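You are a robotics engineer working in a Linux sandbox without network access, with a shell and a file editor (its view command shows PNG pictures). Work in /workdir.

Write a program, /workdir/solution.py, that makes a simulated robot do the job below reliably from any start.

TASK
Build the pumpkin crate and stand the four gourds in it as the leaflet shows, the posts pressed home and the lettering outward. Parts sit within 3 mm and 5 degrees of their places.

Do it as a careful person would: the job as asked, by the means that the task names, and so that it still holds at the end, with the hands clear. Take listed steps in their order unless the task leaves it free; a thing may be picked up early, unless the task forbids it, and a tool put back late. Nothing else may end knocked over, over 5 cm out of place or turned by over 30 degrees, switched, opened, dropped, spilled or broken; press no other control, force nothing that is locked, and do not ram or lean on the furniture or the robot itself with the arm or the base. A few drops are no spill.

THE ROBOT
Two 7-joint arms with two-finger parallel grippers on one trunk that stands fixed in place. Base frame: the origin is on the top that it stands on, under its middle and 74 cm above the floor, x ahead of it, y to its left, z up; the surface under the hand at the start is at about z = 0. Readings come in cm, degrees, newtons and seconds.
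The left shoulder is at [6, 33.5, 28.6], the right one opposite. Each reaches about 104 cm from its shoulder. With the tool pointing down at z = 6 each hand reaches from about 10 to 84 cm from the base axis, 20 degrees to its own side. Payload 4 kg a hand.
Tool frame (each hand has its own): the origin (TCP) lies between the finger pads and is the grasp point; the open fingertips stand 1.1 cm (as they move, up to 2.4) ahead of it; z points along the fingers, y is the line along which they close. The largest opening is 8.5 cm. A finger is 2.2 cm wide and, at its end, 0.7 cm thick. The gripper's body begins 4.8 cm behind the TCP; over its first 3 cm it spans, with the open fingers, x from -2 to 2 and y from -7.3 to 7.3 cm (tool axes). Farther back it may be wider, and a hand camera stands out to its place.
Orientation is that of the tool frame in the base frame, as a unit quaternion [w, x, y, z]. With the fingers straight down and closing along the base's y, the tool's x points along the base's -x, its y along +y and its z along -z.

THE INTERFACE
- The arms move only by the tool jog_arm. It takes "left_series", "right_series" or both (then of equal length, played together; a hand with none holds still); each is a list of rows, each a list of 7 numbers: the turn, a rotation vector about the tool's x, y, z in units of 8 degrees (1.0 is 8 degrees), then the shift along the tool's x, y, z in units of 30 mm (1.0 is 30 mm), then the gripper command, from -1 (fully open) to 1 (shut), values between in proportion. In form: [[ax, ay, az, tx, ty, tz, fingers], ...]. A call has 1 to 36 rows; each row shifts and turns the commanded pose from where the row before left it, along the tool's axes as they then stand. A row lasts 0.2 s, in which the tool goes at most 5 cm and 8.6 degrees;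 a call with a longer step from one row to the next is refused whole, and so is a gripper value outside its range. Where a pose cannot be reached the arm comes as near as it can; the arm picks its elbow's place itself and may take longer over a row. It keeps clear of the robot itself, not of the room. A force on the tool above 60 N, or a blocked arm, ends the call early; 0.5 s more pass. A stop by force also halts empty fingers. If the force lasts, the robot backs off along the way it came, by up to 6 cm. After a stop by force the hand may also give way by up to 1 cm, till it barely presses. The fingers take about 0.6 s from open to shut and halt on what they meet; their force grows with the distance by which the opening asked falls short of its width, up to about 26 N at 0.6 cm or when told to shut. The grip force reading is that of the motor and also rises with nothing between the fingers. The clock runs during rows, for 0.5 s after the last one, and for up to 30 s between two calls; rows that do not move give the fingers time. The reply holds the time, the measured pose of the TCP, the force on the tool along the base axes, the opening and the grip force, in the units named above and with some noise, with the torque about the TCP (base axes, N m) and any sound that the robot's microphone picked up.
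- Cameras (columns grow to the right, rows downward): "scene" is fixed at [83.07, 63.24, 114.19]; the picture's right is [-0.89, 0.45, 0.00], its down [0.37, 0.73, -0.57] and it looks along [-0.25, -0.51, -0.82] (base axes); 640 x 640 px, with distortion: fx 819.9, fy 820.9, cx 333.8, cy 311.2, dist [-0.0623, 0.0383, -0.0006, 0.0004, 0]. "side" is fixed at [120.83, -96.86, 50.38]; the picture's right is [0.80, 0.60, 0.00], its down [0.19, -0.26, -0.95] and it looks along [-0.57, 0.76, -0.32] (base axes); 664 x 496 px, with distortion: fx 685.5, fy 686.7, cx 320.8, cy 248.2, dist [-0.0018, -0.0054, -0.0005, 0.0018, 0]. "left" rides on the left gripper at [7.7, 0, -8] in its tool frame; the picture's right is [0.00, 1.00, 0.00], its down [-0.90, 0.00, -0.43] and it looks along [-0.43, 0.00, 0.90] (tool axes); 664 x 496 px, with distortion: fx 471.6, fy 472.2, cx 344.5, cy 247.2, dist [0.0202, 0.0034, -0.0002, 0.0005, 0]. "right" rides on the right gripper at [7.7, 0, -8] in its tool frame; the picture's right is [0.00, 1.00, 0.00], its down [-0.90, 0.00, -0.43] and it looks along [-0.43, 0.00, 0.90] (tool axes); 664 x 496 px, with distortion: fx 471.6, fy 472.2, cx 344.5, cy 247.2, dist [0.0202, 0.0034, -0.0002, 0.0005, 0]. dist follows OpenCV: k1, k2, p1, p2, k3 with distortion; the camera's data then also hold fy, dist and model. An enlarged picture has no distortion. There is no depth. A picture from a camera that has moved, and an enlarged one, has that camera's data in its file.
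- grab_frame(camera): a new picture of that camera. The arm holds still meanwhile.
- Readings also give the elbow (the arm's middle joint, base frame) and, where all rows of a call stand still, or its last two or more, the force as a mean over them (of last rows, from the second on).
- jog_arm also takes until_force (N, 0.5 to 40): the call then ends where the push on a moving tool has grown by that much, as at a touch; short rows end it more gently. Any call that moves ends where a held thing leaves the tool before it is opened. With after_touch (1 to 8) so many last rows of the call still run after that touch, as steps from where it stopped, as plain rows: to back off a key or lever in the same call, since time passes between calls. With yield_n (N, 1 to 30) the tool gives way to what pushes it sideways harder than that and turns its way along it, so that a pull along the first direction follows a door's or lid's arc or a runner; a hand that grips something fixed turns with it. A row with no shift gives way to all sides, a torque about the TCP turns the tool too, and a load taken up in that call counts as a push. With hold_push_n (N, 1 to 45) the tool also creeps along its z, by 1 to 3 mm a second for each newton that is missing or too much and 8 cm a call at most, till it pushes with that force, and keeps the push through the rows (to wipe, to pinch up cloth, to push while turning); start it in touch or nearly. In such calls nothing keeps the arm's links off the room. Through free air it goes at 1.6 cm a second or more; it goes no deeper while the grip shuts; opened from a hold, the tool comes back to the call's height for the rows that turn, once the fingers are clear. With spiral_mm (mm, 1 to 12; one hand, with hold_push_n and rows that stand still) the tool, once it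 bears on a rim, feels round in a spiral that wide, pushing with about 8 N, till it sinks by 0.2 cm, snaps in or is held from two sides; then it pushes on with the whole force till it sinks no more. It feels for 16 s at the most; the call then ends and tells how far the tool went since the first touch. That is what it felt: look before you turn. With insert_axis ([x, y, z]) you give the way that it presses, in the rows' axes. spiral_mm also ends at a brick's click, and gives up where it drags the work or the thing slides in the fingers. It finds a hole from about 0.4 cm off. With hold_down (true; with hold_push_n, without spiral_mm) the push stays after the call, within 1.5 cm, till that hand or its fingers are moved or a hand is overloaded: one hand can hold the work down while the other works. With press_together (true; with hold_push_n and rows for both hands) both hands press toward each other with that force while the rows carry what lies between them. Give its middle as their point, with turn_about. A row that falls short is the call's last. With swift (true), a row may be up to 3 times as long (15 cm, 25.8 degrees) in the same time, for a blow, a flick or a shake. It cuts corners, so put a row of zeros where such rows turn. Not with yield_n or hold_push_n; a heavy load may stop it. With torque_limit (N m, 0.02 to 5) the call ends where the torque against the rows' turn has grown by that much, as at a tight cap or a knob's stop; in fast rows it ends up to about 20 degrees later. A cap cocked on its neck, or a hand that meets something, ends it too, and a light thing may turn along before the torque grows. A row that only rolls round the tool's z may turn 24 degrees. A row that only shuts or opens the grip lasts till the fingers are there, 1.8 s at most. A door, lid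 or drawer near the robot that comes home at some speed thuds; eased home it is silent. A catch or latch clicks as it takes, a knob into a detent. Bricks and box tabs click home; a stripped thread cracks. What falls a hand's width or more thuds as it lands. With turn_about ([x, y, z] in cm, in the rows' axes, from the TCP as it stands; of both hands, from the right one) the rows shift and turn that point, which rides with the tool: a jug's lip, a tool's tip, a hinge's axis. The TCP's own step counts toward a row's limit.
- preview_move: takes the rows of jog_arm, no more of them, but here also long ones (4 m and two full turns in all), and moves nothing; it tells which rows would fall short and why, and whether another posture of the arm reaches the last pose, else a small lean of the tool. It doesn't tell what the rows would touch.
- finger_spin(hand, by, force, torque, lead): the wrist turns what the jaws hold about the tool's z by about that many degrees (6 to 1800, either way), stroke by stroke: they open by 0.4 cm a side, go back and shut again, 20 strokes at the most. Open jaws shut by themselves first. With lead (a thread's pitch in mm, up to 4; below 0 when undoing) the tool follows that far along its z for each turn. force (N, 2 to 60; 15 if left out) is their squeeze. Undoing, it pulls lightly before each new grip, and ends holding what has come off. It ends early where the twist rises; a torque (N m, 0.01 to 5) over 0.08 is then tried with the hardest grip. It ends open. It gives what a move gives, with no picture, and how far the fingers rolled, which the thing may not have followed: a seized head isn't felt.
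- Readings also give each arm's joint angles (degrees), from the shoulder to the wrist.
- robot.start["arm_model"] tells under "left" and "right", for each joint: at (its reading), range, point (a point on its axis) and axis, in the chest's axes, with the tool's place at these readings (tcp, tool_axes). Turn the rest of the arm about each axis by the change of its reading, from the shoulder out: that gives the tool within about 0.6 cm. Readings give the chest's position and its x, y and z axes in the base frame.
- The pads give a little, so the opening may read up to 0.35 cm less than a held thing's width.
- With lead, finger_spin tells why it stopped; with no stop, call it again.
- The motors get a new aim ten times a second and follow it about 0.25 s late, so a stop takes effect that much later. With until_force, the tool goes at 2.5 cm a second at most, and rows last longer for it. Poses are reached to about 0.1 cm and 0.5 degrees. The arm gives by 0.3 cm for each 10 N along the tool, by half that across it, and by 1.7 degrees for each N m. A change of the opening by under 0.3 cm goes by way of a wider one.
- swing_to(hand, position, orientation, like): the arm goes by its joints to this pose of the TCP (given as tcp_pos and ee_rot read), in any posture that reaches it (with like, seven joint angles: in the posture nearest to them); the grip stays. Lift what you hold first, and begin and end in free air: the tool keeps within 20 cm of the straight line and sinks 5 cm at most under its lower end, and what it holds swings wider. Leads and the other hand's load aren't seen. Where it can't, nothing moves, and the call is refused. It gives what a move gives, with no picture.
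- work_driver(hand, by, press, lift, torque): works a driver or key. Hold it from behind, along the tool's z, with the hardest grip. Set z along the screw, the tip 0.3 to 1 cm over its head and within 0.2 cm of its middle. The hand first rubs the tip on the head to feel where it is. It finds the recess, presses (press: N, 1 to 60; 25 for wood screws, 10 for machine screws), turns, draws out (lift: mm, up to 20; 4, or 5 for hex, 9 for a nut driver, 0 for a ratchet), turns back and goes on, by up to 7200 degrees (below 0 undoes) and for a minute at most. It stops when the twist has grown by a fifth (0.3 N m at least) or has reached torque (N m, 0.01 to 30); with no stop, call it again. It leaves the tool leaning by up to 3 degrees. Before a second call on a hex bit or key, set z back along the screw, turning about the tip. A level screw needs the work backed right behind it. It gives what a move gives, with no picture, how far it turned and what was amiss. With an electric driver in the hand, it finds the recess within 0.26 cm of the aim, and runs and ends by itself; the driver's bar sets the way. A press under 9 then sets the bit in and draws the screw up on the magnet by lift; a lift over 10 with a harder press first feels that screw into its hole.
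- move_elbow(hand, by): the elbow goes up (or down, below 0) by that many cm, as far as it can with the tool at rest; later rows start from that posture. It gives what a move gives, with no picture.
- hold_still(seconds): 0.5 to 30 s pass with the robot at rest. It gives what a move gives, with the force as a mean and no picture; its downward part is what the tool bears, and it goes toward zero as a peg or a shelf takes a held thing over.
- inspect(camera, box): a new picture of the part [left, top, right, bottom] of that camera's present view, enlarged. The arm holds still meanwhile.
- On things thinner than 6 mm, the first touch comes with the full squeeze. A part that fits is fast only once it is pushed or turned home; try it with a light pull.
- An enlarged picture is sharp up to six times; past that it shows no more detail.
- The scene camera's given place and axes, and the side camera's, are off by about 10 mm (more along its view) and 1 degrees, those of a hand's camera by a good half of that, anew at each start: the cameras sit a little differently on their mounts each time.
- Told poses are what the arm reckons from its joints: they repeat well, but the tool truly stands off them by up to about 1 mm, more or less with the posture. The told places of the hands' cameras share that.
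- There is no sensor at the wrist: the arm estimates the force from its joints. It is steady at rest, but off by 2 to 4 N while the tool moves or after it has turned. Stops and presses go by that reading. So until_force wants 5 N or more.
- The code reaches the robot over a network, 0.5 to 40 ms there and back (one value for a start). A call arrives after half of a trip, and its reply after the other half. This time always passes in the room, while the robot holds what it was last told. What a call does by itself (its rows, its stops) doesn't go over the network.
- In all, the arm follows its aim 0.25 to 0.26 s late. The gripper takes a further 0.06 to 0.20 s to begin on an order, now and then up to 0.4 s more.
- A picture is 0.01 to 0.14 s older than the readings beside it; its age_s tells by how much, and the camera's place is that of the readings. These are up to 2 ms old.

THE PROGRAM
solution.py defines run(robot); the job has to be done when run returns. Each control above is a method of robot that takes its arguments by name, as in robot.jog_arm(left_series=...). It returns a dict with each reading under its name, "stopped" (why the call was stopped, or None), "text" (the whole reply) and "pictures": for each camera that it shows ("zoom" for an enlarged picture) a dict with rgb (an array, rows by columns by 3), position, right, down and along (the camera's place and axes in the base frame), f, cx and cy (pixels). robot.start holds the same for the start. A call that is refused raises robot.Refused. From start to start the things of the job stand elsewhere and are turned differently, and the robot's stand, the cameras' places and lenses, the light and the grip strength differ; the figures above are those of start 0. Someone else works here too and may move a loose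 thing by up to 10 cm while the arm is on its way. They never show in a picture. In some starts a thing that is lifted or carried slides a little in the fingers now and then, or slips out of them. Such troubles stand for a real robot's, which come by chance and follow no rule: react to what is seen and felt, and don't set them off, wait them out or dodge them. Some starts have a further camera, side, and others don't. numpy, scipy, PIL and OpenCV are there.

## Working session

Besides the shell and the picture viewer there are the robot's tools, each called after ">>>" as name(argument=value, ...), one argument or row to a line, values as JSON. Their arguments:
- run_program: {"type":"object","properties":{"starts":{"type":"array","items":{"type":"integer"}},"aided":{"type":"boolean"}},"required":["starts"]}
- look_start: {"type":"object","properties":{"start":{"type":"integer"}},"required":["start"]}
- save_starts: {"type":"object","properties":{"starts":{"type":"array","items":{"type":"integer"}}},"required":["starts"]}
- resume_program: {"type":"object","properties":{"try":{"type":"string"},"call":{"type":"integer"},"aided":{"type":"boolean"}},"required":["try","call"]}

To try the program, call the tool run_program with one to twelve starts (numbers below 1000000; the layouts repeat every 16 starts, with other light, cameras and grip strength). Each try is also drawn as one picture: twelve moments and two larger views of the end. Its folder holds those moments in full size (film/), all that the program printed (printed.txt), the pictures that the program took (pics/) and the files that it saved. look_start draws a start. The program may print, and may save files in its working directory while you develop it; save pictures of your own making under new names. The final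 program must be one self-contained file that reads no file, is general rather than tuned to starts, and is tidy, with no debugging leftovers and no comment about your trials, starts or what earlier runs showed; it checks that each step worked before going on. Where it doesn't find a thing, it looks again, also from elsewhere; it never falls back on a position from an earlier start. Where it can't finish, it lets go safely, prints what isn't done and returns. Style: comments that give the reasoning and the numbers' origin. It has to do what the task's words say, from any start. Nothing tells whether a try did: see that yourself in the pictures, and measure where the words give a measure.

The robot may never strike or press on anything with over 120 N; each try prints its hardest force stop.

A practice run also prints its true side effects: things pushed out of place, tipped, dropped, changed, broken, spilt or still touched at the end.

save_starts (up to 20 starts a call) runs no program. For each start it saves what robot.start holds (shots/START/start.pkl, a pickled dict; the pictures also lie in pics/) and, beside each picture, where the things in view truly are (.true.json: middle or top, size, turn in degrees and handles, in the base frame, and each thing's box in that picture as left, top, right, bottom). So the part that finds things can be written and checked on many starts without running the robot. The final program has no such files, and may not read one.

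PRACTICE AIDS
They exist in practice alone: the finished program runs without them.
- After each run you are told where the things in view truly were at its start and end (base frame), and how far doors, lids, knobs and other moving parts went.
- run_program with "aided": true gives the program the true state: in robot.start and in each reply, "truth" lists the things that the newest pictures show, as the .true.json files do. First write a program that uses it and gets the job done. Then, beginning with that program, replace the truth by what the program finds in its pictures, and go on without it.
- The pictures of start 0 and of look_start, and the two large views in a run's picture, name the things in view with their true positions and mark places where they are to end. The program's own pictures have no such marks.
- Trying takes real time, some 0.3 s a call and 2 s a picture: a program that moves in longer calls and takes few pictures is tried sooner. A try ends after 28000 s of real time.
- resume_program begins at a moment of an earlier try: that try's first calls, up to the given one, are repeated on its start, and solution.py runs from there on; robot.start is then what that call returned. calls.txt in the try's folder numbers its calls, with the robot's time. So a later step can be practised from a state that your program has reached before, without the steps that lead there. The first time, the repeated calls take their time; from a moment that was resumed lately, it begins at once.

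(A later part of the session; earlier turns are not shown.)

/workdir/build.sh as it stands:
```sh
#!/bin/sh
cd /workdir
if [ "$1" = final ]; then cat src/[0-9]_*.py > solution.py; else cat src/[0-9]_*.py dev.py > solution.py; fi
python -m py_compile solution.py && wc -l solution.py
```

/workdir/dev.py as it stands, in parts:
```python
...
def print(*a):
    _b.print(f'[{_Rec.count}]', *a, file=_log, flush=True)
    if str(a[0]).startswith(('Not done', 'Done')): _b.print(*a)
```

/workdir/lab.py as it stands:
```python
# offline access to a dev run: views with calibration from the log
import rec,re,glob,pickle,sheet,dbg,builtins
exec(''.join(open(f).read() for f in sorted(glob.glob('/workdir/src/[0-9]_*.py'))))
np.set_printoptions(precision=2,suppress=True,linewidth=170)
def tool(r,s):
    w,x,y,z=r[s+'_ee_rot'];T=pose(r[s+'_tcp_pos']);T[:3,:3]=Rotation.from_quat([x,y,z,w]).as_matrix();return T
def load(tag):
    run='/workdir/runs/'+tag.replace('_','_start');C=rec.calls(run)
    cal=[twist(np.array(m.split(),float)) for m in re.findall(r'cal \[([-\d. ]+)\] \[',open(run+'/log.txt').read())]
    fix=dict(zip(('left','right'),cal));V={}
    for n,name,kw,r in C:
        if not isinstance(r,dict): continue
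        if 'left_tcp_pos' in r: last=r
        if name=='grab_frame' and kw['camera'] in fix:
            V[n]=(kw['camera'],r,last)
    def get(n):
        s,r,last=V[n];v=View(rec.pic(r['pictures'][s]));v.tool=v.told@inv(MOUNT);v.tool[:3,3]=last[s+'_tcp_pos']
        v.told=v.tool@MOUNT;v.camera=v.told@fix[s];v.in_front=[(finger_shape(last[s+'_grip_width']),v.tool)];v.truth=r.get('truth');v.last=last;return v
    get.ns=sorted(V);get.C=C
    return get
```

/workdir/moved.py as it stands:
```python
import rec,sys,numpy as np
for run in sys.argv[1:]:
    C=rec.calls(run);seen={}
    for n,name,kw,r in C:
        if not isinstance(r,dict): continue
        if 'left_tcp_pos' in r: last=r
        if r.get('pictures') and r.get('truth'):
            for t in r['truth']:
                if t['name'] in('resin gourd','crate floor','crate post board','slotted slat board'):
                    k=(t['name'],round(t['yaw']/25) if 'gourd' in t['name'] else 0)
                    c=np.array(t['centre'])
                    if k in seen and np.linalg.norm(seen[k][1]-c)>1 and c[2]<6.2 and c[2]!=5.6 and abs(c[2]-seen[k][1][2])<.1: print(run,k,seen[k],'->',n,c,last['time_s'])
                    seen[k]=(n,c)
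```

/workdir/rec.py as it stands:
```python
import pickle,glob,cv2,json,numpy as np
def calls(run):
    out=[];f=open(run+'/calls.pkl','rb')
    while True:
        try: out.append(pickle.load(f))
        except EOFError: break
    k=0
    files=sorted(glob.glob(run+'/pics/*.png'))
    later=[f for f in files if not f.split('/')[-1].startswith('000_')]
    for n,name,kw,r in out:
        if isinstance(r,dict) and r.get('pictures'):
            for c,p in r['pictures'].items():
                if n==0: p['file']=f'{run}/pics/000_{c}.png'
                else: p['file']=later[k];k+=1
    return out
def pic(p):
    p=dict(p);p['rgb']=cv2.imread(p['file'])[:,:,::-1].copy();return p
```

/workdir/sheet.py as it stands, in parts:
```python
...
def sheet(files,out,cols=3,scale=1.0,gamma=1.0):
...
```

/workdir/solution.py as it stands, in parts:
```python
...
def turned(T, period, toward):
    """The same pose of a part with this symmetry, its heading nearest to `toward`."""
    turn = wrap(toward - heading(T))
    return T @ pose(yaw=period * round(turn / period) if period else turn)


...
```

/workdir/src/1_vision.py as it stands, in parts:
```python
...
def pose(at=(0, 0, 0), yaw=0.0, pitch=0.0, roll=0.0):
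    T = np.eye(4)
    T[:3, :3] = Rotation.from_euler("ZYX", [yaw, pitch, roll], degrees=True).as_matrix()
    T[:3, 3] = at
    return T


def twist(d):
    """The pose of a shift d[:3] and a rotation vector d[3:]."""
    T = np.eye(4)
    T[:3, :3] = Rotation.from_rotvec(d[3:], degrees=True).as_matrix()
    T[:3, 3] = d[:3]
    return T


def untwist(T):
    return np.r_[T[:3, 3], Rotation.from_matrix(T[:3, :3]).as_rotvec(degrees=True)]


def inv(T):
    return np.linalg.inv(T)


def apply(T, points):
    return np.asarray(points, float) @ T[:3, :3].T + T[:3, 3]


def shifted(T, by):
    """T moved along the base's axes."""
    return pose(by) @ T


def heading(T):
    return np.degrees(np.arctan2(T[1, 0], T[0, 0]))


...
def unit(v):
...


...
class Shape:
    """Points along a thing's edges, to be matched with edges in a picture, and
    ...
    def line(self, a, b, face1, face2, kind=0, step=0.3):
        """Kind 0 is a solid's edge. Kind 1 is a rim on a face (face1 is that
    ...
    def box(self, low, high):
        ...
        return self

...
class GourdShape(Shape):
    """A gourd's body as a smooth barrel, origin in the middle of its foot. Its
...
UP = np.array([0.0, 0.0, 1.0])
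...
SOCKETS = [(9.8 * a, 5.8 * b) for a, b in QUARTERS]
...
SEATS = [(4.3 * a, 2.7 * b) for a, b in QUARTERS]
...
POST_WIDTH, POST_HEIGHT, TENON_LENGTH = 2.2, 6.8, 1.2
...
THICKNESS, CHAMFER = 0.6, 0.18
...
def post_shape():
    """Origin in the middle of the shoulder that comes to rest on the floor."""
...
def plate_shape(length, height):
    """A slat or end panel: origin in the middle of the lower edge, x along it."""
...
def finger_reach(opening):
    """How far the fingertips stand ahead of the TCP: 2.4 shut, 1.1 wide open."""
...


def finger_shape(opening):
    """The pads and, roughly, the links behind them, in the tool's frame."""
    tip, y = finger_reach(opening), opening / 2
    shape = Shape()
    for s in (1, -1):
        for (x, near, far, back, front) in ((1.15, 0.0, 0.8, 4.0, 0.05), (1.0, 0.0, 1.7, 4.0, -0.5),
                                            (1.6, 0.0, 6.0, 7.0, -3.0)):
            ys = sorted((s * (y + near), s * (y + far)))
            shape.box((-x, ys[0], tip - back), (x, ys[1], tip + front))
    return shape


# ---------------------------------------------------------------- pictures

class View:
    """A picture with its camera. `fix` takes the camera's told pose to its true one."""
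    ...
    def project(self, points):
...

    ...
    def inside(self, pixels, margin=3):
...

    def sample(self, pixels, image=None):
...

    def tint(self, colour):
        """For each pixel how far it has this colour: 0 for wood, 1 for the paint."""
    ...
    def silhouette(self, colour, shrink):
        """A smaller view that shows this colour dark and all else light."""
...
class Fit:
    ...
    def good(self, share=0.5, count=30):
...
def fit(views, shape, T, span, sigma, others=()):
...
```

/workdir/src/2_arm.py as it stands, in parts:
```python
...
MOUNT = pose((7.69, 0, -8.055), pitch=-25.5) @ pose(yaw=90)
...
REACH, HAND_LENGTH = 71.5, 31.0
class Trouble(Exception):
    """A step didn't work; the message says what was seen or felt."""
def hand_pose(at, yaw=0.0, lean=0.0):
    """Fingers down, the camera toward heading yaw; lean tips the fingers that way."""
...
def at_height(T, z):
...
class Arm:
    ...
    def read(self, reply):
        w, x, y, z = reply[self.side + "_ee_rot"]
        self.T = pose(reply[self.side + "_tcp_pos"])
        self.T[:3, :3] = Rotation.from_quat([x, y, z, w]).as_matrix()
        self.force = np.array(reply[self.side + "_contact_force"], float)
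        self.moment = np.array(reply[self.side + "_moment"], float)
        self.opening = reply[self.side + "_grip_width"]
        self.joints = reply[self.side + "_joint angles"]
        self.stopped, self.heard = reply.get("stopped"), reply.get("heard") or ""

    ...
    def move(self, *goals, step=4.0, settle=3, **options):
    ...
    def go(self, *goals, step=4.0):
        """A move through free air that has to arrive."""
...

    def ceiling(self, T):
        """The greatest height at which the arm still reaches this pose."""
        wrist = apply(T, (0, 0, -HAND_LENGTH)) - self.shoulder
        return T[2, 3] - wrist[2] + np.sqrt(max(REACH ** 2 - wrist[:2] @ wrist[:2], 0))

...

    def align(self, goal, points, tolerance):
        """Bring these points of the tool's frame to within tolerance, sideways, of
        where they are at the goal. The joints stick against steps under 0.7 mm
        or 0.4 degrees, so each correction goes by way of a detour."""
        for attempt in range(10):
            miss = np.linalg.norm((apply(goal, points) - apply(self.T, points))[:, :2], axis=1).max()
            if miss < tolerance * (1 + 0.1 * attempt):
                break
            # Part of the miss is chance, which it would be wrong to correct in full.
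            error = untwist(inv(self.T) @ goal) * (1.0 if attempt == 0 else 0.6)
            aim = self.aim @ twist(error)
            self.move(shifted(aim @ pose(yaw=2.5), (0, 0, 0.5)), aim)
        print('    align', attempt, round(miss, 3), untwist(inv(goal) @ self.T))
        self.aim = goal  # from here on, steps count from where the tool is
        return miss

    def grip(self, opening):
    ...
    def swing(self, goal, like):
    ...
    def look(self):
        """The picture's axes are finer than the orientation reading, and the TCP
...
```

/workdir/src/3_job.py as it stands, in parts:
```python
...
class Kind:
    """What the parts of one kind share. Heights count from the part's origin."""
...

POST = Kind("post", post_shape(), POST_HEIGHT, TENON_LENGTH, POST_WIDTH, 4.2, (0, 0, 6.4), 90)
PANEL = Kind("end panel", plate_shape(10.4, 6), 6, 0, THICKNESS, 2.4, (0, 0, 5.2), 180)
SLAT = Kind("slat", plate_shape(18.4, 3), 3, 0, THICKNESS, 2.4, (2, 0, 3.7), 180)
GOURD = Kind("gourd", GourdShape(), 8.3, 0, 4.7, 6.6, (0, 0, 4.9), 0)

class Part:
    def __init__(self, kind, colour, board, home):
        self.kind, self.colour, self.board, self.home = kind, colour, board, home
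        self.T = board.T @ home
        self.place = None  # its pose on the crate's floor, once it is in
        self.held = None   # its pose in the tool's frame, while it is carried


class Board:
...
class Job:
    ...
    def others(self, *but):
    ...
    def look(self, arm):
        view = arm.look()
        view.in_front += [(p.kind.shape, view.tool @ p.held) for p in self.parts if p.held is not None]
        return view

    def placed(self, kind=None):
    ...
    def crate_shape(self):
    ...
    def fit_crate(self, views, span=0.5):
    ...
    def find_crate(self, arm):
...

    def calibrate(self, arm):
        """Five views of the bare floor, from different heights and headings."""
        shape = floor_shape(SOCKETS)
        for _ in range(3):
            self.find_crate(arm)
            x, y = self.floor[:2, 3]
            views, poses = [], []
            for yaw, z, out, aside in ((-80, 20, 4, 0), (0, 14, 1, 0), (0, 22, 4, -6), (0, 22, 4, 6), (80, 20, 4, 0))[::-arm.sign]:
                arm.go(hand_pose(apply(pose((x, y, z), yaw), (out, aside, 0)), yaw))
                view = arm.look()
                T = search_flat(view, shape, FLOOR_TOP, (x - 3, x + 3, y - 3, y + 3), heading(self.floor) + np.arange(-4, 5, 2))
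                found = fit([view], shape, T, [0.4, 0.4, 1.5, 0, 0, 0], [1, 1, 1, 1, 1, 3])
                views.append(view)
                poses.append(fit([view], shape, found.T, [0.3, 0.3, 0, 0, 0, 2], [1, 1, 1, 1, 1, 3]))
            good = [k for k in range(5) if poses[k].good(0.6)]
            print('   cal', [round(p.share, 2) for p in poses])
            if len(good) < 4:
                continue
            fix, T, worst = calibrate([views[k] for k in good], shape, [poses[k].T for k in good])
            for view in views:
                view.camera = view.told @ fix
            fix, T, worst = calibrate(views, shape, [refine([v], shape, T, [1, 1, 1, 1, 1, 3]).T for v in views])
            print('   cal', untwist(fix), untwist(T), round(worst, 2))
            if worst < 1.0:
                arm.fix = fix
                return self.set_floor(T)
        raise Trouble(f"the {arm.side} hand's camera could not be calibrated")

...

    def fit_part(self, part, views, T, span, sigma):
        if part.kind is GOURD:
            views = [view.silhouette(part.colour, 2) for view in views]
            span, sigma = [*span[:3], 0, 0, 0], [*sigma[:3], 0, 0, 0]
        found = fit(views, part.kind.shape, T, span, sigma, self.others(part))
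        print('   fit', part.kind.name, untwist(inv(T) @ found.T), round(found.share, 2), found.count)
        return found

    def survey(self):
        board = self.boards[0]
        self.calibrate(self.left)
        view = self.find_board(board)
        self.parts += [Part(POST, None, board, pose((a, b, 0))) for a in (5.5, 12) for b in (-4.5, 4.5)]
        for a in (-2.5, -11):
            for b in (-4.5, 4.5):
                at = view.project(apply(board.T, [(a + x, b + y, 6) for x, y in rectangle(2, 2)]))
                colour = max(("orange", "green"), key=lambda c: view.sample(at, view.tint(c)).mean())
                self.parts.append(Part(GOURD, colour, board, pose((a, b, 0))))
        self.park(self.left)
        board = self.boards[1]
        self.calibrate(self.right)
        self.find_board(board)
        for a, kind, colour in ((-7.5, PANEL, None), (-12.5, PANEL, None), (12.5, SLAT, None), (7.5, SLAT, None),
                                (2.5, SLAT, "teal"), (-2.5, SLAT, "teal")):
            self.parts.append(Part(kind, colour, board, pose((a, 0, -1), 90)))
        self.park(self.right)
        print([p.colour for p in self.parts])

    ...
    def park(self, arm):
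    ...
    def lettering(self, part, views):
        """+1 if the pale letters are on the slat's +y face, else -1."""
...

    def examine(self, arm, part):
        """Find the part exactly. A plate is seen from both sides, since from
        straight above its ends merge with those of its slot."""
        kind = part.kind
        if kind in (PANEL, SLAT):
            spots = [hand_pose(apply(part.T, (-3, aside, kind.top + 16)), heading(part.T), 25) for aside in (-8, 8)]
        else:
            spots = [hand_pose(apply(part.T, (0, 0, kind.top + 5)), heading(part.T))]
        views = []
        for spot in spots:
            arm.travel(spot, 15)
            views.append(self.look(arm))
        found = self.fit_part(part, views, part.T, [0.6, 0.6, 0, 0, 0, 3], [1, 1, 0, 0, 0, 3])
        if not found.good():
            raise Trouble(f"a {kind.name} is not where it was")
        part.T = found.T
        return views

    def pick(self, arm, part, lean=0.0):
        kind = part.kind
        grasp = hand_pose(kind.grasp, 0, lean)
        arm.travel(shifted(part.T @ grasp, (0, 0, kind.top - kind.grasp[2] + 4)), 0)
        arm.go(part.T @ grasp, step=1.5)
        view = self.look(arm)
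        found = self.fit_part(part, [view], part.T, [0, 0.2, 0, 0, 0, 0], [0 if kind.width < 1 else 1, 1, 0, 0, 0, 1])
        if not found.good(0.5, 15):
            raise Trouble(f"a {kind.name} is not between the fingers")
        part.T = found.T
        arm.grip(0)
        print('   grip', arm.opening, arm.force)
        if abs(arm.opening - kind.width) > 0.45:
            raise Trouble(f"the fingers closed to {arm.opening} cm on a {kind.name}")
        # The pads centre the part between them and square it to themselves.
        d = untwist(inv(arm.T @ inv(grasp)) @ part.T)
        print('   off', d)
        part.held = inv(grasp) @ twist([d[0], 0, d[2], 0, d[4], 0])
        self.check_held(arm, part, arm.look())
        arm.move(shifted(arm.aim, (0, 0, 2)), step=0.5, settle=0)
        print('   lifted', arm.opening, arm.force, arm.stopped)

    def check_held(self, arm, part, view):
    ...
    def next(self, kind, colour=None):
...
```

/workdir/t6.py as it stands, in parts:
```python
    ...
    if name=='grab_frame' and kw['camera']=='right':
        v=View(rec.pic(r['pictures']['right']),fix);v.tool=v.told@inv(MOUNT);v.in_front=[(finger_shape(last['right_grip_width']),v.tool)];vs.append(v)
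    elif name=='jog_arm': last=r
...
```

```bash
cd /workdir
cat > e5.py <<'E'


def run(robot):
    L, R = Arm(robot, "left"), Arm(robot, "right")
    for arm in (L, R):
        arm.swing(hand_pose((42, 34 * arm.sign, 33), 0, 10), (0, 15, 0, 90, 0, 70, -10))
    R.go(hand_pose((48, -12, 24), 90))
    r = robot.hold_still(seconds=0.5); print('elbow', r['right_elbow'], r['right_tcp_pos'], r['right_ee_rot'], r['time_s'], r['right_joint angles'])
    r = robot.move_elbow(hand='right', by=20); print('elbow', r['right_elbow'], r['right_tcp_pos'], r['right_ee_rot'], r['time_s'], r['right_joint angles']); print(r['text'][:300])
    R.read(r); R.move(R.aim); print(untwist(inv(R.aim) @ R.T))
    L.go(hand_pose((48, 8, 20), 90, -62))
    for o in (8.5, 6.6, 5.6, 4.7, 2.4, 0.6):
        R.grip(o); R.move(R.aim); L.read(robot.last); v = L.look(); print(o, R.opening)
    z = robot.inspect(camera='left', box=[200, 100, 500, 324])['pictures']['zoom']
    print({k: v for k, v in z.items() if k != 'rgb'}, z['rgb'].shape)
    R.go(hand_pose((48, -12, 24), 0)); L.look()
    R.go(hand_pose((48, -12, 24), -90)); L.look()
    r = robot.hold_still(seconds=0.5); print('elbow', r['right_elbow'], r['right_joint angles'])
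    r = robot.move_elbow(hand='right', by=20); print('elbow', r['right_elbow'], r['right_tcp_pos'], r['right_ee_rot'], r['time_s'], r['right_joint angles'])
E
cat src/1_vision.py src/2_arm.py e5.py dev.py > solution.py; python moved.py runs/008_start3 runs/008_start4; sed -n 28,45p runs/008_start4/calls.txt | cut -c1-200
```

```text
runs/008_start3 ('resin gourd', 4) (31, array([48.7, 20.5,  6. ])) -> 35 [51.8 20.7  6. ] 74.0
runs/008_start4 ('resin gourd', 4) (53, array([46.8, 25. ,  6. ])) -> 56 [53.6 27.6  6. ] 104.6
28 60.5 s grab_frame
29 64.0 s jog_arm
30 64.0 s grab_frame
31 69.4 s jog_arm
32 69.4 s grab_frame
33 72.7 s jog_arm
34 73.8 s jog_arm
35 76.5 s jog_arm
36 76.6 s grab_frame
37 78.3 s jog_arm
38 80.1 s jog_arm
39 80.1 s grab_frame
40 81.4 s jog_arm
41 81.5 s grab_frame
42 83.1 s jog_arm
43 84.8 s jog_arm
44 84.9 s grab_frame
45 88.2 s jog_arm
```

>>> run_program(
  starts=[0],
)

```text
start 0: the program ran to its end; ended at 51 s after 32 calls; force stops 0; side effects: none; picture: runs/009_start0/film.png
truly, at the start (base frame, cm): crate floor middle [47.4, -0.5, 0.9], turned 83.0 degrees; plain slat middle [64.3, -31.2, 2.0], turned 80.0 degrees; lettered slat middle [54.5, -29.5, 2.0], turned 80.0 degrees; crate end panel middle [44.6, -27.8, 3.5], turned 80.0 degrees; plain slat middle [59.4, -30.4, 2.0], turned 80.0 degrees; lettered slat middle [49.6, -28.7, 2.0], turned 80.0 degrees; crate end panel middle [39.7, -27.0, 3.5], turned 80.0 degrees; resin gourd middle [50.7, 20.4, 6.0], turned 87.0 degrees; resin gourd middle [51.2, 29.4, 6.0], turned 157.0 degrees; resin gourd middle [42.2, 20.9, 6.0], turned -133.0 degrees; resin gourd middle [42.7, 29.9, 6.0], turned -63.0 degrees; grooved corner post middle [65.2, 19.6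, 4.6], turned 87.0 degrees; grooved corner post middle [65.7, 28.6, 4.6], turned 87.0 degrees; grooved corner post middle [58.7, 19.9, 4.6], turned 87.0 degrees; grooved corner post middle [59.2, 28.9, 4.6], turned 87.0 degrees; slotted slat board middle [52.0, -29.1, 0.8], turned 80.0 degrees
truly, at the end (base frame, cm): crate floor middle [47.4, -0.5, 0.9], turned 83.0 degrees; plain slat middle [64.3, -31.2, 2.0], turned 80.0 degrees; lettered slat middle [54.5, -29.5, 2.0], turned 80.0 degrees; crate end panel middle [44.6, -27.8, 3.5], turned 80.0 degrees; plain slat middle [59.4, -30.4, 2.0], turned 80.0 degrees; lettered slat middle [49.6, -28.7, 2.0], turned 80.0 degrees; crate end panel middle [39.7, -27.0, 3.5], turned 80.0 degrees; resin gourd middle [50.7, 20.4, 6.0], turned 87.0 degrees; resin gourd middle [51.2, 29.4, 6.0], turned 157.0 degrees; resin gourd middle [42.2, 20.9, 6.0], turned -133.0 degrees; resin gourd middle [42.7, 29.9, 6.0], turned -63.0 degrees; grooved corner post middle [65.2, 19.6, 4.6], turned 87.0 degrees; grooved corner post middle [65.7, 28.6, 4.6], turned 87.0 degrees; grooved corner post middle [58.7, 19.9, 4.6], turned 87.0 degrees; grooved corner post middle [59.2, 28.9, 4.6], turned 87.0 degrees; crate post board middle [53.4, 24.8, 0.9], turned 87.0 degrees
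```

```bash
cd /workdir; cat runs/009_start0/log.txt | cut -c1-600; python - <<'E'
from lab import *
C=rec.calls('runs/009_start0');ims=[]
for n,name,kw,r in C:
    if isinstance(r,dict) and 'left_tcp_pos' in r:last=r
    if name=='grab_frame':
        v=View(rec.pic(r['pictures']['left']));R=tool(last,'right')
        # rectify onto the right tool's y-z plane (or x-z)
        ax=1 if abs(R[0,1])>.7 else 0
        ys,zs=np.meshgrid(np.arange(-11,11,.05),np.arange(-13,4,.05));P=np.zeros(ys.shape+(3,));P[...,ax]=ys;P[...,2]=zs
        im=v.sample(v.project(apply(R,P)));im=(255*(im[...,::-1]/255)**.55).astype(np.uint8).copy()
        for k in range(-10,11,2): cv2.line(im,(int((k+11)/.05),0),(int((k+11)/.05),340),(0,255,255) if k==0 else (0,160,0),1)
        for k in range(-12,4,2): cv2.line(im,(0,int((k+13)/.05)),(440,int((k+13)/.05)),(0,255,255) if k==0 else (0,160,0),1)
        cv2.putText(im,str(last['right_grip_width']),(3,20),0,.7,(0,0,255),2);ims.append(im)
sheet.sheet([ims[k] for k in (1,2,3,4,5,6)],'v/t.png',3,1.0)
E
```

```text
[4] elbow [25.6, -31.3, 65.81] [47.92, -12.0, 24.0] [0.001, 0.708, 0.707, 0.001] 20.5 [6.8, 28.2, -30.5, 86.3, 14.9, 69.4, 50.4]
[5] elbow [24.19, -29.31, 66.3] [47.92, -12.0, 24.01] [0.001, 0.708, 0.707, 0.001] 21.6 [13.4, 26.5, -19.8, 86.6, 9.3, 68.5, 55.2]
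[5] time_s: 21.6
left_tcp_pos: [42.01, 34.03, 33.0]
left_ee_rot: [-0.001, 0.996, 0.001, 0.086]
left_contact_force: [-2.4, -1.8, 1.8]
left_moment: [0.17, -0.08, -0.06]
left_grip_width: 8.51
left_gripper_force: 0.0
left_joint angles: [-9.4, 0.4, -7.3, 102.9, -0.3, 66.9, 2.1]
left_elbow: [6.11, 33.6, 70.71
[6] [-0.01 -0.08  0.    0.   -0.    0.08]
[10] 8.5 8.51
[13] 6.6 6.6
[16] 5.6 5.61
[19] 4.7 4.73
[22] 2.4 2.4
[25] 0.6 0.64
[26] {'position': array([48.07, 18.56, 17.  ]), 'right': array([ 1., -0.,  0.]), 'down': array([-0.  , -0.05,  1.  ]), 'along': array([-0.  , -1.  , -0.05]), 'f': 1046.1, 'cx': 319.9, 'cy': 326.6, 'age_s': 0.042} (498, 664, 3)
[31] elbow [20.21, -21.82, 66.6] [40.0, 25.2, 20.3, 87.9, -9.0, 68.3, -107.9]
[32] elbow [20.21, -21.82, 66.6] [47.91, -12.02, 24.01] [-0.001, 0.709, -0.705, 0.001] 50.9 [40.0, 25.2, 20.3, 87.9, -9.0, 68.3, -107.9]
[32] real time 57
```

View /workdir/v/t.png

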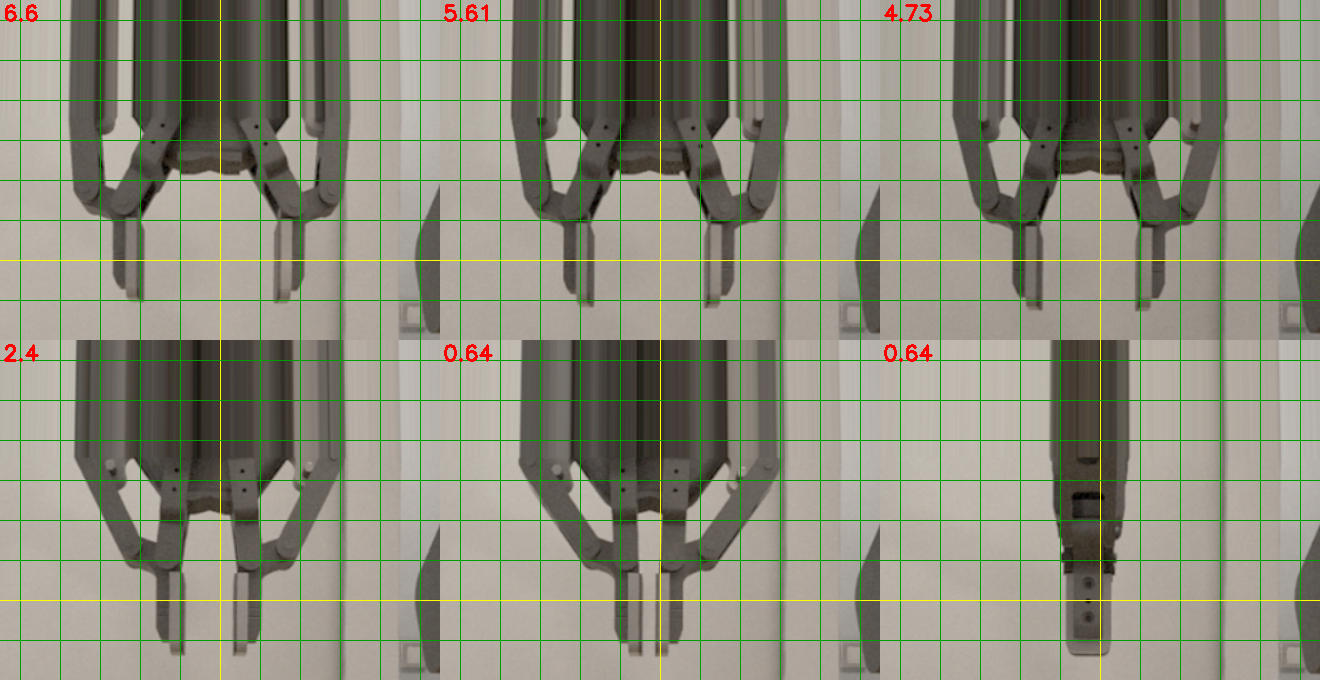

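```bash
cd /workdir
cat > t8.py <<'E'
from lab import *
ims=[]
for tag,n in (('008_4',56),('008_3',35),('008_1',295),('008_8',307)):
    g=load(tag);n=[m for m in g.ns if m>=n][0];v=g(n)
    ims.append((255*(v.rgb[...,::-1]/255)**.7).astype(np.uint8))
    t=np.dstack([0*v.rgb[...,0],np.clip(v.tint('green'),0,1),np.clip(v.tint('orange'),0,1)]);ims.append((255*t).astype(np.uint8))
    print(n,v.tool[:3,3])
sheet.sheet(ims,'v/t.png',4,0.55)
E
python t8.py
```

```text
56 [52.95 35.63 13.6 ]
35 [56.46 21.45 13.63]
296 [51.36  2.38 17.43]
308 [53.47 -7.96 17.49]
```

View /workdir/v/t.png

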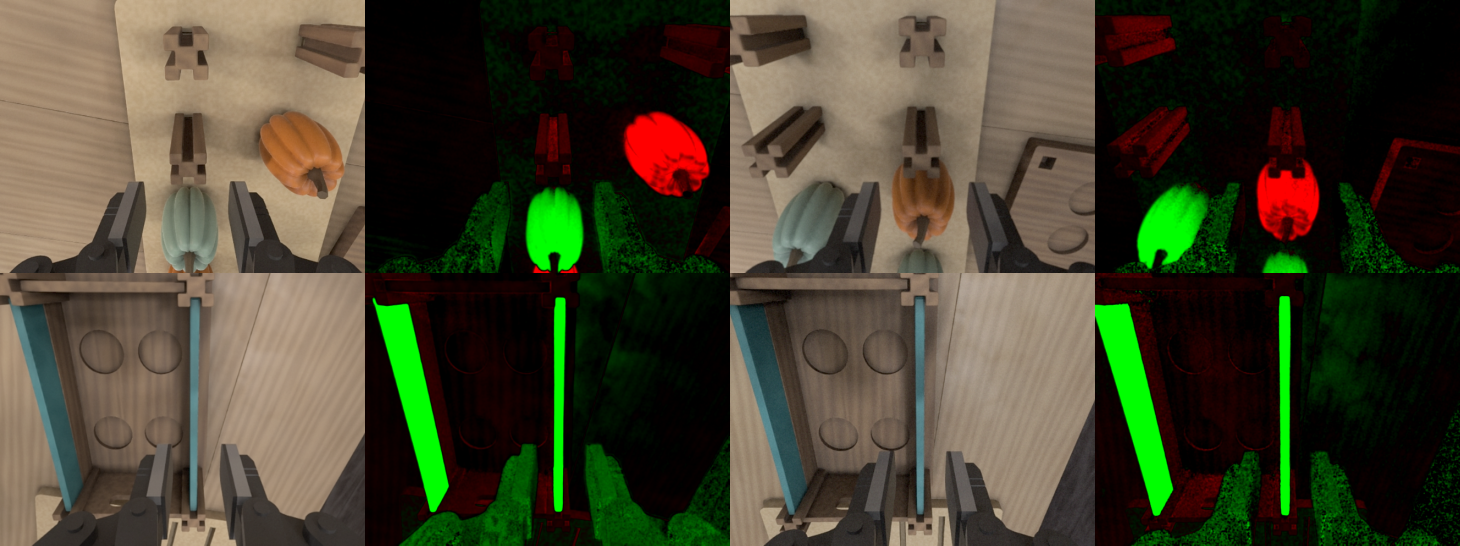

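```bash
cd /workdir; cp -r src src_v2; python - <<'E'
import re
p='src/1_vision.py';s=open(p).read()
a=s.index('def finger_shape');b=s.index('# ---------------------------------------------------------------- pictures')
s=s[:a]+'''def finger_shape(opening):
    """Pads, fingers, knuckles and links in the tool's frame, as the other hand's camera shows them."""
    tip, y = finger_reach(opening), opening / 2
    shape = Shape()
    for s in (1, -1):
        for x, thick, back, front in ((1.15, 0.8, 4.0, -0.05), (1.05, 1.5, 4.2, 0.5),
                                      (1.5, 3.3, 5.6, 3.8), (2.0, 7.2 - y, 9.5, 5.2)):
            ys = sorted((s * y, s * (y + thick)))
            shape.box((-x, ys[0], tip - back), (x, ys[1], tip - front))
    return shape


'''+s[b:]
a=s.index('def calibrate(')
s=s[:a]+'''def gourd_spots(view, colour, height, allowed):
    """Where gourds of this colour stand on a surface of that height. The picture is
    laid out as a map at their waist; allowed(points) says where to look."""
    cell, level = 0.25, height + GourdShape.WAIST
    xs, ys = np.arange(25, 75, cell), np.arange(-50, 55, cell)
    ground = np.stack([*np.meshgrid(xs, ys), np.full((len(ys), len(xs)), level)], -1)
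    at = view.project(ground)
    # Grey things, such as the fingers, come to half of the green paint's tint.
    painted = view.inside(at) & allowed(ground) & (view.sample(at, view.tint(colour)) > 0.7)
    cover = cv2.GaussianBlur(painted.astype(np.float32), (0, 0), 1.3 / cell)
    spots = []
    # A whole gourd covers 0.8 of that blur, half of one 0.55.
    while cover.max() > 0.5 and len(spots) < 4:
        spot = ground[np.unravel_index(cover.argmax(), cover.shape)]
        cover[np.linalg.norm(ground - spot, axis=-1) < 4.2] = 0
        spots.append(spot - GourdShape.WAIST * UP)
    return spots


'''+s[a:]
open(p,'w').write(s)

p='src/2_arm.py';s=open(p).read()
s=s.replace('''        self.joints = reply[self.side + "_joint angles"]
''','''        self.elbow = np.array(reply[self.side + "_elbow"], float)
''')
a=s.index('    def ceiling(');b=s.index('    def align(')
s=s[:a]+'''    def wrist(self, T):
        """From the shoulder to the wrist, with the tool at T."""
        return apply(T, (0, 0, -HAND_LENGTH)) - self.shoulder

    def ceiling(self, T):
        """The greatest height at which the arm still reaches this pose."""
        wrist = self.wrist(T)
        return T[2, 3] - wrist[2] + np.sqrt(max(REACH ** 2 - wrist[:2] @ wrist[:2], 0))

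    def raise_elbow(self):
        """Turns of the hand swing the elbow sideways bit by bit, toward the room."""
        axis = unit(self.wrist(self.T))
        out = unit(np.cross(axis, np.cross(self.elbow - self.shoulder, axis)))
        if out @ unit(UP - axis * axis[2]) < np.cos(np.radians(28)):
            self.read(self.robot.move_elbow(hand=self.side, by=30))

    def travel(self, goal, height):
        """Up to that height, across, and down to the goal."""
        over = at_height(goal, max(goal[2, 3], min(height, self.ceiling(goal))))
        up = [at_height(self.aim, height)] if self.aim[2, 3] < height - 0.5 else []
        if abs(heading(goal) - heading(self.aim)) > 110:
            middle = ((up or [self.aim])[0][:3, 3] + over[:3, 3]) / 2
            self.go(*up, hand_pose(middle, (heading(goal) + heading(self.aim)) / 2))
            self.raise_elbow()
            up = []
        self.go(*up, over, goal)
        self.raise_elbow()

'''+s[b:]
open(p,'w').write(s)

p='src/3_job.py';s=open(p).read()
s=s.replace('''POST = Kind("post", post_shape(), POST_HEIGHT, TENON_LENGTH, POST_WIDTH, 4.2, (0, 0, 6.4), 90)
PANEL = Kind("end panel", plate_shape(10.4, 6), 6, 0, THICKNESS, 2.4, (0, 0, 5.2), 180)
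SLAT = Kind("slat", plate_shape(18.4, 3), 3, 0, THICKNESS, 2.4, (2, 0, 3.7), 180)
GOURD = Kind("gourd", GourdShape(), 8.3, 0, 4.7, 6.6, (0, 0, 4.9), 0)''','''POST = Kind("post", post_shape(), POST_HEIGHT, TENON_LENGTH, POST_WIDTH, 4.2, 6.0, 90)
PANEL = Kind("end panel", plate_shape(10.4, 6), 6, 0, THICKNESS, 2.4, 4.4, 180)
SLAT = Kind("slat", plate_shape(18.4, 3), 3, 0, THICKNESS, 2.4, 3.6, 180)
GOURD = Kind("gourd", GourdShape(), 8.3, 0, 4.7, 6.6, 4.6, 0)''')
a=s.index('    def fit_part(');b=s.index('    def survey(')
s=s[:a]+'''    def fit_part(self, part, views, T, span, sigma, shrink=2):
        if part.kind is GOURD:
            views = [view.silhouette(part.colour, shrink) for view in views]
            span, sigma = [*span[:3], 0, 0, 0], [*sigma[:3], 0, 0, 0]
        found = fit(views, part.kind.shape, T, span, sigma, self.others(part))
        print('   fit', part.kind.name, untwist(inv(T) @ found.T), round(found.share, 2), found.count)
        return found

    def waiting(self, kind, colour=None):
        return [p for p in self.parts if p.kind is kind and p.colour == colour and p.place is None and p.held is None]

    def spot_gourds(self, view):
        """Gourds stand loose, so each picture of them brings their places up to date."""
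        def outside_crate(points):
            return (np.abs(apply(inv(self.floor), points)[..., :2]) > (11.8, 7.8)).any(-1)

        for colour in ("orange", "green"):
            spots = gourd_spots(view, colour, self.boards[0].thickness, outside_crate)
            gourds = self.waiting(GOURD, colour)
            pairs = sorted((np.linalg.norm(g.T[:2, 3] - s[:2]), i, k) for i, g in enumerate(gourds) for k, s in enumerate(spots))
            taken = []
            for distance, i, k in pairs:
                if all(i != i0 and k != k0 for i0, k0 in taken) and distance < 13:
                    taken.append((i, k))
                    if distance > 1.0:
                        print('   gourd moved', colour, gourds[i].T[:2, 3], spots[k])
                        gourds[i].T = pose(spots[k], heading(gourds[i].T))

    def watch(self, place):
        """The left hand looks on from one side, where it sees how a plate hangs in the
        right one. It comes from near the crate's long axis: the leaflet and the
        arm's reach rule out the rest."""
        arm, axis = self.left, heading(turned(self.floor, 180, 90))
        target = apply(self.floor, (place[0, 3], 0.5 * place[1, 3], 5.5))
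        for lean, aside in ((-30, -40), (-30, -33), (-30, 38), (-22, -35), (-22, 30), (-22, -25), (-15, -20)):
            T = hand_pose((0, 0, 0), axis + aside, lean)
            T = shifted(T, target - apply(T @ MOUNT, (0, 0, 37)))
            if 30 < np.linalg.norm(arm.wrist(T)) < REACH - 1 and T[0, 3] > 36 and abs(heading(T)) < 125:
                break
        print('   watch', lean, aside, T[:3, 3])
        arm.travel(T, 17)

    def observe(self, part, T):
        """The plate's pose, thought to be T, as the left hand sees it against the crate."""
        arm, shape = self.right, part.kind.shape
        view = self.left.look()
        view.in_front.append((finger_shape(arm.opening), arm.T))
        crate = fit([view], self.crate_shape(), self.floor, [0.6, 0.6, 0, 0, 0, 2], [0.5, 0.5, 0.3, 0.5, 0.5, 2],
                    self.others(part, *self.placed(POST)) + [(shape, T)])
        print('   seen crate', untwist(inv(self.floor) @ crate.T), round(crate.share, 2), crate.count)
        if not crate.good(0.5, 60):
            raise Trouble("the crate is not where it was")
        view.camera = self.floor @ inv(crate.T) @ view.camera
        sigma = [1, 0.03, 1, 0, 8, 0.1]
        found = fit([view], shape, T, [0.3, 0, 0.4, 0, 2.5, 0], sigma, self.others(part))
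        if not found.good(0.7):
            # In the pads it can only have slid along its own plane and pivoted there.
            pivot = pose((0, 0, part.kind.top - 0.5))
            starts = [T @ pose((0, 0, -drop)) @ pivot @ pose(pitch=angle) @ inv(pivot)
                      for drop in (-0.3, 1.2) for angle in range(-36, 37, 6)]
            found = max([found] + [fit([view], shape, start, [0.6, 0, 0.9, 0, 3.5, 0], sigma, self.others(part))
                                   for start in starts], key=lambda f: f.count * f.share)
        print('   seen', part.kind.name, untwist(inv(T) @ found.T), round(found.share, 2), found.count, found.error)
        if not found.good(0.55):
            raise Trouble(f"the {part.kind.name} was not seen at the crate")
        return found.T

'''+s[b:]
a=s.index('    def examine(');b=s.index('def run(')
s=s[:a]+'''    def examine(self, arm, part):
        """Find the part exactly. A plate is seen from both sides, since from
        straight above its ends merge with those of its slot."""
        kind = part.kind
        if kind in (PANEL, SLAT):
            spots = [hand_pose(apply(part.T, (-3, aside, kind.top + 16)), heading(part.T), 25) for aside in (-8, 8)]
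        else:
            spots = [hand_pose(apply(part.T, (0, 0, kind.top + 6)), heading(part.T))]
        views = []
        for spot in spots:
            arm.travel(spot, 15)
            views.append(self.look(arm))
        if arm is self.left:
            self.spot_gourds(views[0])
        span = 1.2 if kind is GOURD else 0.6
        found = self.fit_part(part, views, part.T, [span, span, 0, 0, 0, 3], [1, 1, 0, 0, 0, 3])
        if not found.good():
            raise Trouble(f"a {kind.name} is not where it was")
        part.T = found.T
        return views

    def room(self, part, T, lean=0.0):
        """The least distance between the open fingers, grasping the part at T, and the
        posts and gourds around it."""
        tool, least = T @ hand_pose((0, 0, part.kind.grasp), 0, lean), np.inf
        for other in self.parts:
            if other is part or other.kind not in (POST, GOURD):
                continue
            girth = ((2, 2.0), (3.3, 2.45), (5, 2.2), (6.2, 1.5), (8, 0.6)) if other.kind is GOURD else ((3, 1.5), (5, 1.5), (6.8, 1.5))
            for z, radius in girth:
                point = apply(inv(tool) @ other.T, (0, 0, z))
                for low, high in finger_shape(part.kind.opening).boxes:
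                    if point[2] < high[2]:
                        least = min(least, np.linalg.norm((point - np.clip(point, low, high))[:2]) - radius)
        return least

    def pick(self, arm, part, lean=0.0):
        kind = part.kind
        grasp = hand_pose((0, 0, kind.grasp), 0, lean)
        arm.travel(shifted(part.T @ grasp, (0, 0, kind.top - kind.grasp + 4)), 15 if arm.aim[2, 3] > 15 and kind.width > 1 else 0)
        arm.go(part.T @ grasp, step=1.5)
        found = self.fit_part(part, [self.look(arm)], part.T, [0, 0.2, 0, 0, 0, 0], [0 if kind.width < 1 else 1, 1, 0, 0, 0, 1], 5)
        if not found.good(0.4, 15):
            raise Trouble(f"a {kind.name} is not between the fingers")
        if kind is not GOURD:
            part.T = found.T
        arm.grip(0)
        print('   grip', arm.opening, arm.force)
        if abs(arm.opening - kind.width) > 0.45:
            raise Trouble(f"the fingers closed to {arm.opening} cm on a {kind.name}")
        # The pads centre the part between them and square it to themselves.
        d = untwist(inv(arm.T @ inv(grasp)) @ part.T)
        print('   off', d)
        part.held = part.gripped = inv(grasp) @ twist([d[0], 0, d[2], 0, d[4], 0])
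        if kind in (POST, GOURD):
            part.first_seen = self.in_hand(part, self.look(arm), part.held, 0.3).T
        arm.go(shifted(arm.aim, (0, 0, 2)), step=0.5)
        print('   lifted', arm.opening, arm.force, arm.stopped)

    def in_hand(self, part, view, held, span):
        view = copy.copy(view)
        view.in_front = view.in_front[:1]
        found = self.fit_part(part, [view], view.tool @ held, [0.4 * span, 0, span, 0, 3 * span, 0], [1, 0.1, 1, 0, 5, 1], 5)
        found.T = inv(view.tool) @ found.T
        return found

    def check_held(self, arm, part, view):
        """Is the part still in the fingers, and has a post or gourd slid in them? It is
        compared with the picture taken on gripping, so that errors of the model cancel."""
        print('   held', arm.opening)
        if arm.opening < 0.6 * part.kind.width:
            raise Trouble(f"a {part.kind.name} slipped out of the fingers")
        if part.kind not in (POST, GOURD):
            return
        expected = part.held @ inv(part.gripped) @ part.first_seen
        found = self.in_hand(part, view, expected, 0.3)
        if not found.good(0.7, 15):
            tries = [self.in_hand(part, view, expected @ pose((0, 0, z)), 0.8) for z in (0.6, -0.6, -1.6)]
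            found = max([found] + tries, key=lambda f: f.count * f.share)
        d = untwist(inv(part.first_seen) @ found.T)
        print('   slid', d)
        if found.good(0.5, 15):
            slid = abs(d[0]) > 0.12 or abs(d[2]) > 0.2 or abs(d[4]) > 1.2
            part.held = part.gripped @ twist([d[0], 0, d[2], 0, d[4], 0]) if slid else part.gripped

    def carry_height(self, part):
        """Clear of the gourds' stems, at 10.1 cm, even if the part slides by 1.5 cm."""
        return (10.2 if part.kind.width < 1 else 11.8) + part.kind.below + part.kind.grasp + 0.5

    def bring(self, arm, part, place, hover):
        """Carry the part to `hover` cm over its place, looking on the way."""
        over = lambda z: self.floor @ pose((0, 0, z)) @ place @ inv(part.held)
        arm.go(at_height(arm.aim, max(self.carry_height(part), arm.aim[2, 3])))
        self.check_held(arm, part, self.look(arm))
        middle = hand_pose(apply(self.floor, 0.5 * place[:3, 3]), heading(over(0)))
        arm.travel(at_height(middle, min(24, arm.ceiling(middle))), self.carry_height(part))
        view = self.look(arm)
        self.check_held(arm, part, view)
        if not self.fit_crate([view]):
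            self.find_crate(arm)
            view = self.look(arm)
        arm.travel(over(hover), self.carry_height(part))
        close = self.look(arm)
        self.check_held(arm, part, close)
        if not self.fit_crate([view, close], 0.2):
            raise Trouble("the crate is not where it was")
        return over

    def let_go(self, arm, part, place, opening):
        arm.grip(opening)
        part.held, part.place, part.T = None, place, self.floor @ place
        arm.go(shifted(arm.aim, (0, 0, 9)), step=2)

    def height(self, arm, part, place):
        return (inv(self.floor @ place) @ arm.T @ part.held)[2, 3]

    def lower(self, arm, part, place, to, force, step=0.2):
        """Straight down till the part's origin is `to` cm over its place or it bears
        on something; returns the height that it has got to."""
        arm.move(shifted(arm.aim, (0, 0, to - self.height(arm, part, place))), step=step, settle=0, until_force=force)
        print('    lower', untwist(inv(self.floor @ place) @ arm.T @ part.held), arm.force, bool(arm.stopped), arm.heard)
        return self.height(arm, part, place)

    # ------------------------------------------------------------ posts

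    def fetch_post(self, part, place):
        arm = self.left
        lean = next(l for l in (0, 10, 20, 30) if l == 30 or arm.ceiling(self.floor @ place @ hand_pose((0, 0, POST.grasp), 0, l)) > 20)
        part.T = turned(part.T, 90, 0)
        arm.grip(POST.opening)
        self.examine(arm, part)
        best = max((0, -90, 90), key=lambda turn: min(self.room(part, part.T @ pose(yaw=turn), lean), 0.6))
        print('POST', place[:2, 3], lean, best, self.room(part, part.T, lean))
        part.T = part.T @ pose(yaw=best)
        self.pick(arm, part, lean)

    def set_post(self, part, place):
        arm, hover = self.left, TENON_LENGTH + 1.8
        over = self.bring(arm, part, place, hover)
        for _ in range(3):
            arm.align(over(TENON_LENGTH + 1.0), [apply(part.held, (0, 0, -TENON_LENGTH))], 0.06)
            self.lower(arm, part, place, -0.8, 12)
            if "snap" in arm.heard:
                break
            print('   NO SNAP')
            self.check_held(arm, part, self.look(arm))
            if self.height(arm, part, place) < 0.7:
                break
            arm.go(shifted(arm.aim, (0, 0, 2)), step=1)
            view = self.look(arm)
            self.check_held(arm, part, view)
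            self.fit_crate([view])
        else:
            raise Trouble("a post would not go into its socket")
        self.let_go(arm, part, place, POST.opening)
        self.fit_part(part, [self.look(arm)], part.T, [0.3, 0.3, 0.5, 0, 0, 0], [1, 1, 1, 3, 3, 3])

    # ------------------------------------------------------------ walls

    def fetch_wall(self, part, place):
        arm, kind = self.right, part.kind
        print('WALL', kind.name, part.colour, place[:3, 3])
        arm.grip(kind.opening)
        part.T = turned(part.T, 180, -90)
        views = self.examine(arm, part)
        outward = np.sign(apply(inv(place), (0, 0, 0))[1]) * -1
        if part.colour and self.lettering(part, views) != outward:
            part.T = turned(part.T, 180, 90)
            self.examine(arm, part)
        self.watch(place)
        self.pick(arm, part)

    def see_held(self, part):
        T = self.observe(part, self.right.T @ part.held)
        d = untwist(inv(self.right.T @ part.gripped) @ T)
        part.held = part.gripped @ twist([d[0], 0, d[2], 0, d[4], 0])
        print('   in hand', d)

    def thread(self, arm, part, place):
        half, top = part.kind.shape.boxes[0][1][0], POST_HEIGHT - place[2, 3]

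        def at(x, z, rise=0.0):
            plate = pose((x - half, 0, top + z), pitch=-np.degrees(rise / half / 2)) @ pose((half, 0, 0))
            return self.floor @ place @ plate @ inv(part.held)

        def ends():
            return apply(inv(self.floor @ place) @ arm.T @ part.held, [(-half, 0, 0), (half, 0, 0)]) - (0, 0, top)

        arm.go(at(0.22, 0.5, 0.9))
        self.fit_crate([self.look(arm)], 0.2)
        self.see_held(part)
        arm.align(at(0.22, 0.5, 0.9), apply(part.held, [(half, 0, 0), (-half, 0, 0)]), 0.04)
        arm.move(at(0.22, -0.5, 0.9), at(-0.12, -0.5, 0.9), step=0.15, settle=2)
        print('    far end in', ends().ravel(), arm.force, arm.moment)
        arm.move(at(-0.14, -0.5, 0.6), at(-0.15, -0.5, 0.3), at(-0.15, -0.5), step=0.2, settle=2)
        print('    near end in', ends().ravel(), arm.force, arm.moment)
        self.fit_crate([self.look(arm)], 0.3)
        self.see_held(part)
        print('    seen ends', ends().ravel())
        if ends()[:, 2].max() < -0.2:
            arm.move(at(0, ends()[:, 2].mean() - 0.4), step=0.2, settle=0)
            self.lower(arm, part, place, 0.8, 8, 0.5)
            if not arm.stopped:
                self.lower(arm, part, place, -2.2, 8)
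            self.see_held(part)
            print('    seen ends', ends().ravel() + [0, 0, top, 0, 0, top])
            if ends()[:, 2].max() + top < 0.25:
                return True
        print('   BLOCKED')
        # A plate that hangs askew wedges between the posts: level it, then draw it out.
        arm.move(at(0, ends()[:, 2].max()), at(0, 1.5), step=0.3)
        return False

    def set_wall(self, part, place):
        arm = self.right
        self.bring(arm, part, place, POST_HEIGHT - place[2, 3] + 3)
        for _ in range(4):
            self.see_held(part)
            if self.thread(arm, part, place):
                self.let_go(arm, part, place, part.kind.opening)
                self.observe(part, part.T)
                return
        raise Trouble(f"a {part.kind.name} would not go into its grooves")

    # ------------------------------------------------------------ gourds

    def fetch_gourd(self, part, place):
        arm = self.left
        part.T = turned(part.T, 0, heading(part.board.T))
        arm.grip(GOURD.opening)
        self.examine(arm, part)
        best = max((0, -30, 30, -60, 60, -90, 90), key=lambda turn: min(self.room(part, part.T @ pose(yaw=turn)), 0.6))
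        print('GOURD', part.colour, place[:2, 3], best, self.room(part, part.T))
        part.T = part.T @ pose(yaw=best)
        self.pick(arm, part)

    def set_gourd(self, part, place):
        arm = self.left
        over = self.bring(arm, part, place, 9.5)
        arm.align(over(8.5), [apply(part.held, (0, 0, 0))], 0.06)
        self.lower(arm, part, place, 2.0, 8, 0.5)
        self.check_held(arm, part, self.look(arm))
        self.lower(arm, part, place, -1.5, 6, 0.15)
        self.look(arm)
        self.let_go(arm, part, place, arm.opening + 0.9)
        self.fit_part(part, [self.look(arm)], part.T, [0.3, 0.3, 0, 0, 0, 0], [1, 1, 0, 0, 0, 0])

    # ------------------------------------------------------------ the whole job

    def install(self, kind, colour, place, fetch, insert):
        part = self.waiting(kind, colour)[0]
        arm = part.board.arm
        for attempt in range(3):
            try:
                if part.held is None:
                    fetch(part, place)
                return insert(part, place)
            except Trouble as trouble:
                print('   TROUBLE', trouble, arm.T[:3, 3], arm.opening, arm.heard)
                if attempt == 2:
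                    raise
                arm.aim = arm.T
                arm.move(arm.aim)
                self.look(arm)
                if part.held is None or arm.opening < 0.6 * kind.width:
                    part.held = None
                    arm.grip(kind.opening)
                arm.move(shifted(arm.aim, (0, 0, 8)), step=1)
                self.look(arm)

    def build(self):
        for arm in (self.left, self.right):
            arm.swing(hand_pose((42, 34 * arm.sign, 33), 0, 10), (0, 15, 0, 90, 0, 70, -10))
        self.survey()
        across = lambda at: inv(self.floor) @ turned(self.floor @ pose(at, 90), 180, -35)
        along = lambda at: inv(self.floor) @ turned(self.floor @ pose(at), 180, -35)
        for socket in sorted(SOCKETS):
            self.install(POST, None, across((*socket, 0)), self.fetch_post, self.set_post)
        for u in (9.8, -9.8):
            self.install(PANEL, None, across((u, 0, 0)), self.fetch_wall, self.set_wall)
        for colour, z in ((None, 0), ("teal", 3)):
            for v in (5.8, -5.8):
                self.install(SLAT, colour, along((0, v, z)), self.fetch_wall, self.set_wall)
        self.park(self.right)
        for seat in sorted(SEATS):
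            colour = "green" if seat[0] * seat[1] > 0 else "orange"
            self.install(GOURD, colour, across((*seat, -0.4)), self.fetch_gourd, self.set_gourd)
        self.park(self.left)
        print("Done")


'''+s[b:]
s=s.replace('''        self.held = None   # its pose in the tool's frame, while it is carried
''','''        self.held = None   # its pose in the tool's frame, while it is carried
        self.gripped = self.first_seen = None  # that pose on gripping: as known, as seen
''')
s=s.replace('''        view.in_front += [(p.kind.shape, view.tool @ p.held) for p in self.parts if p.held is not None]''','''        view.in_front += [(p.kind.shape, view.tool @ p.held) for p in self.parts if p.held is not None]''')
s=s.replace('''            self.install(POST, None, across((*socket, 0)), self.fetch_post, self.set_post)
''','''            self.install(POST, None, across((*socket, 0)), self.fetch_post, self.set_post)
        self.watch(pose((9.8, 0, 0)))
''')
open(p,'w').write(s)
E
./build.sh
```

```text
1295 solution.py
```

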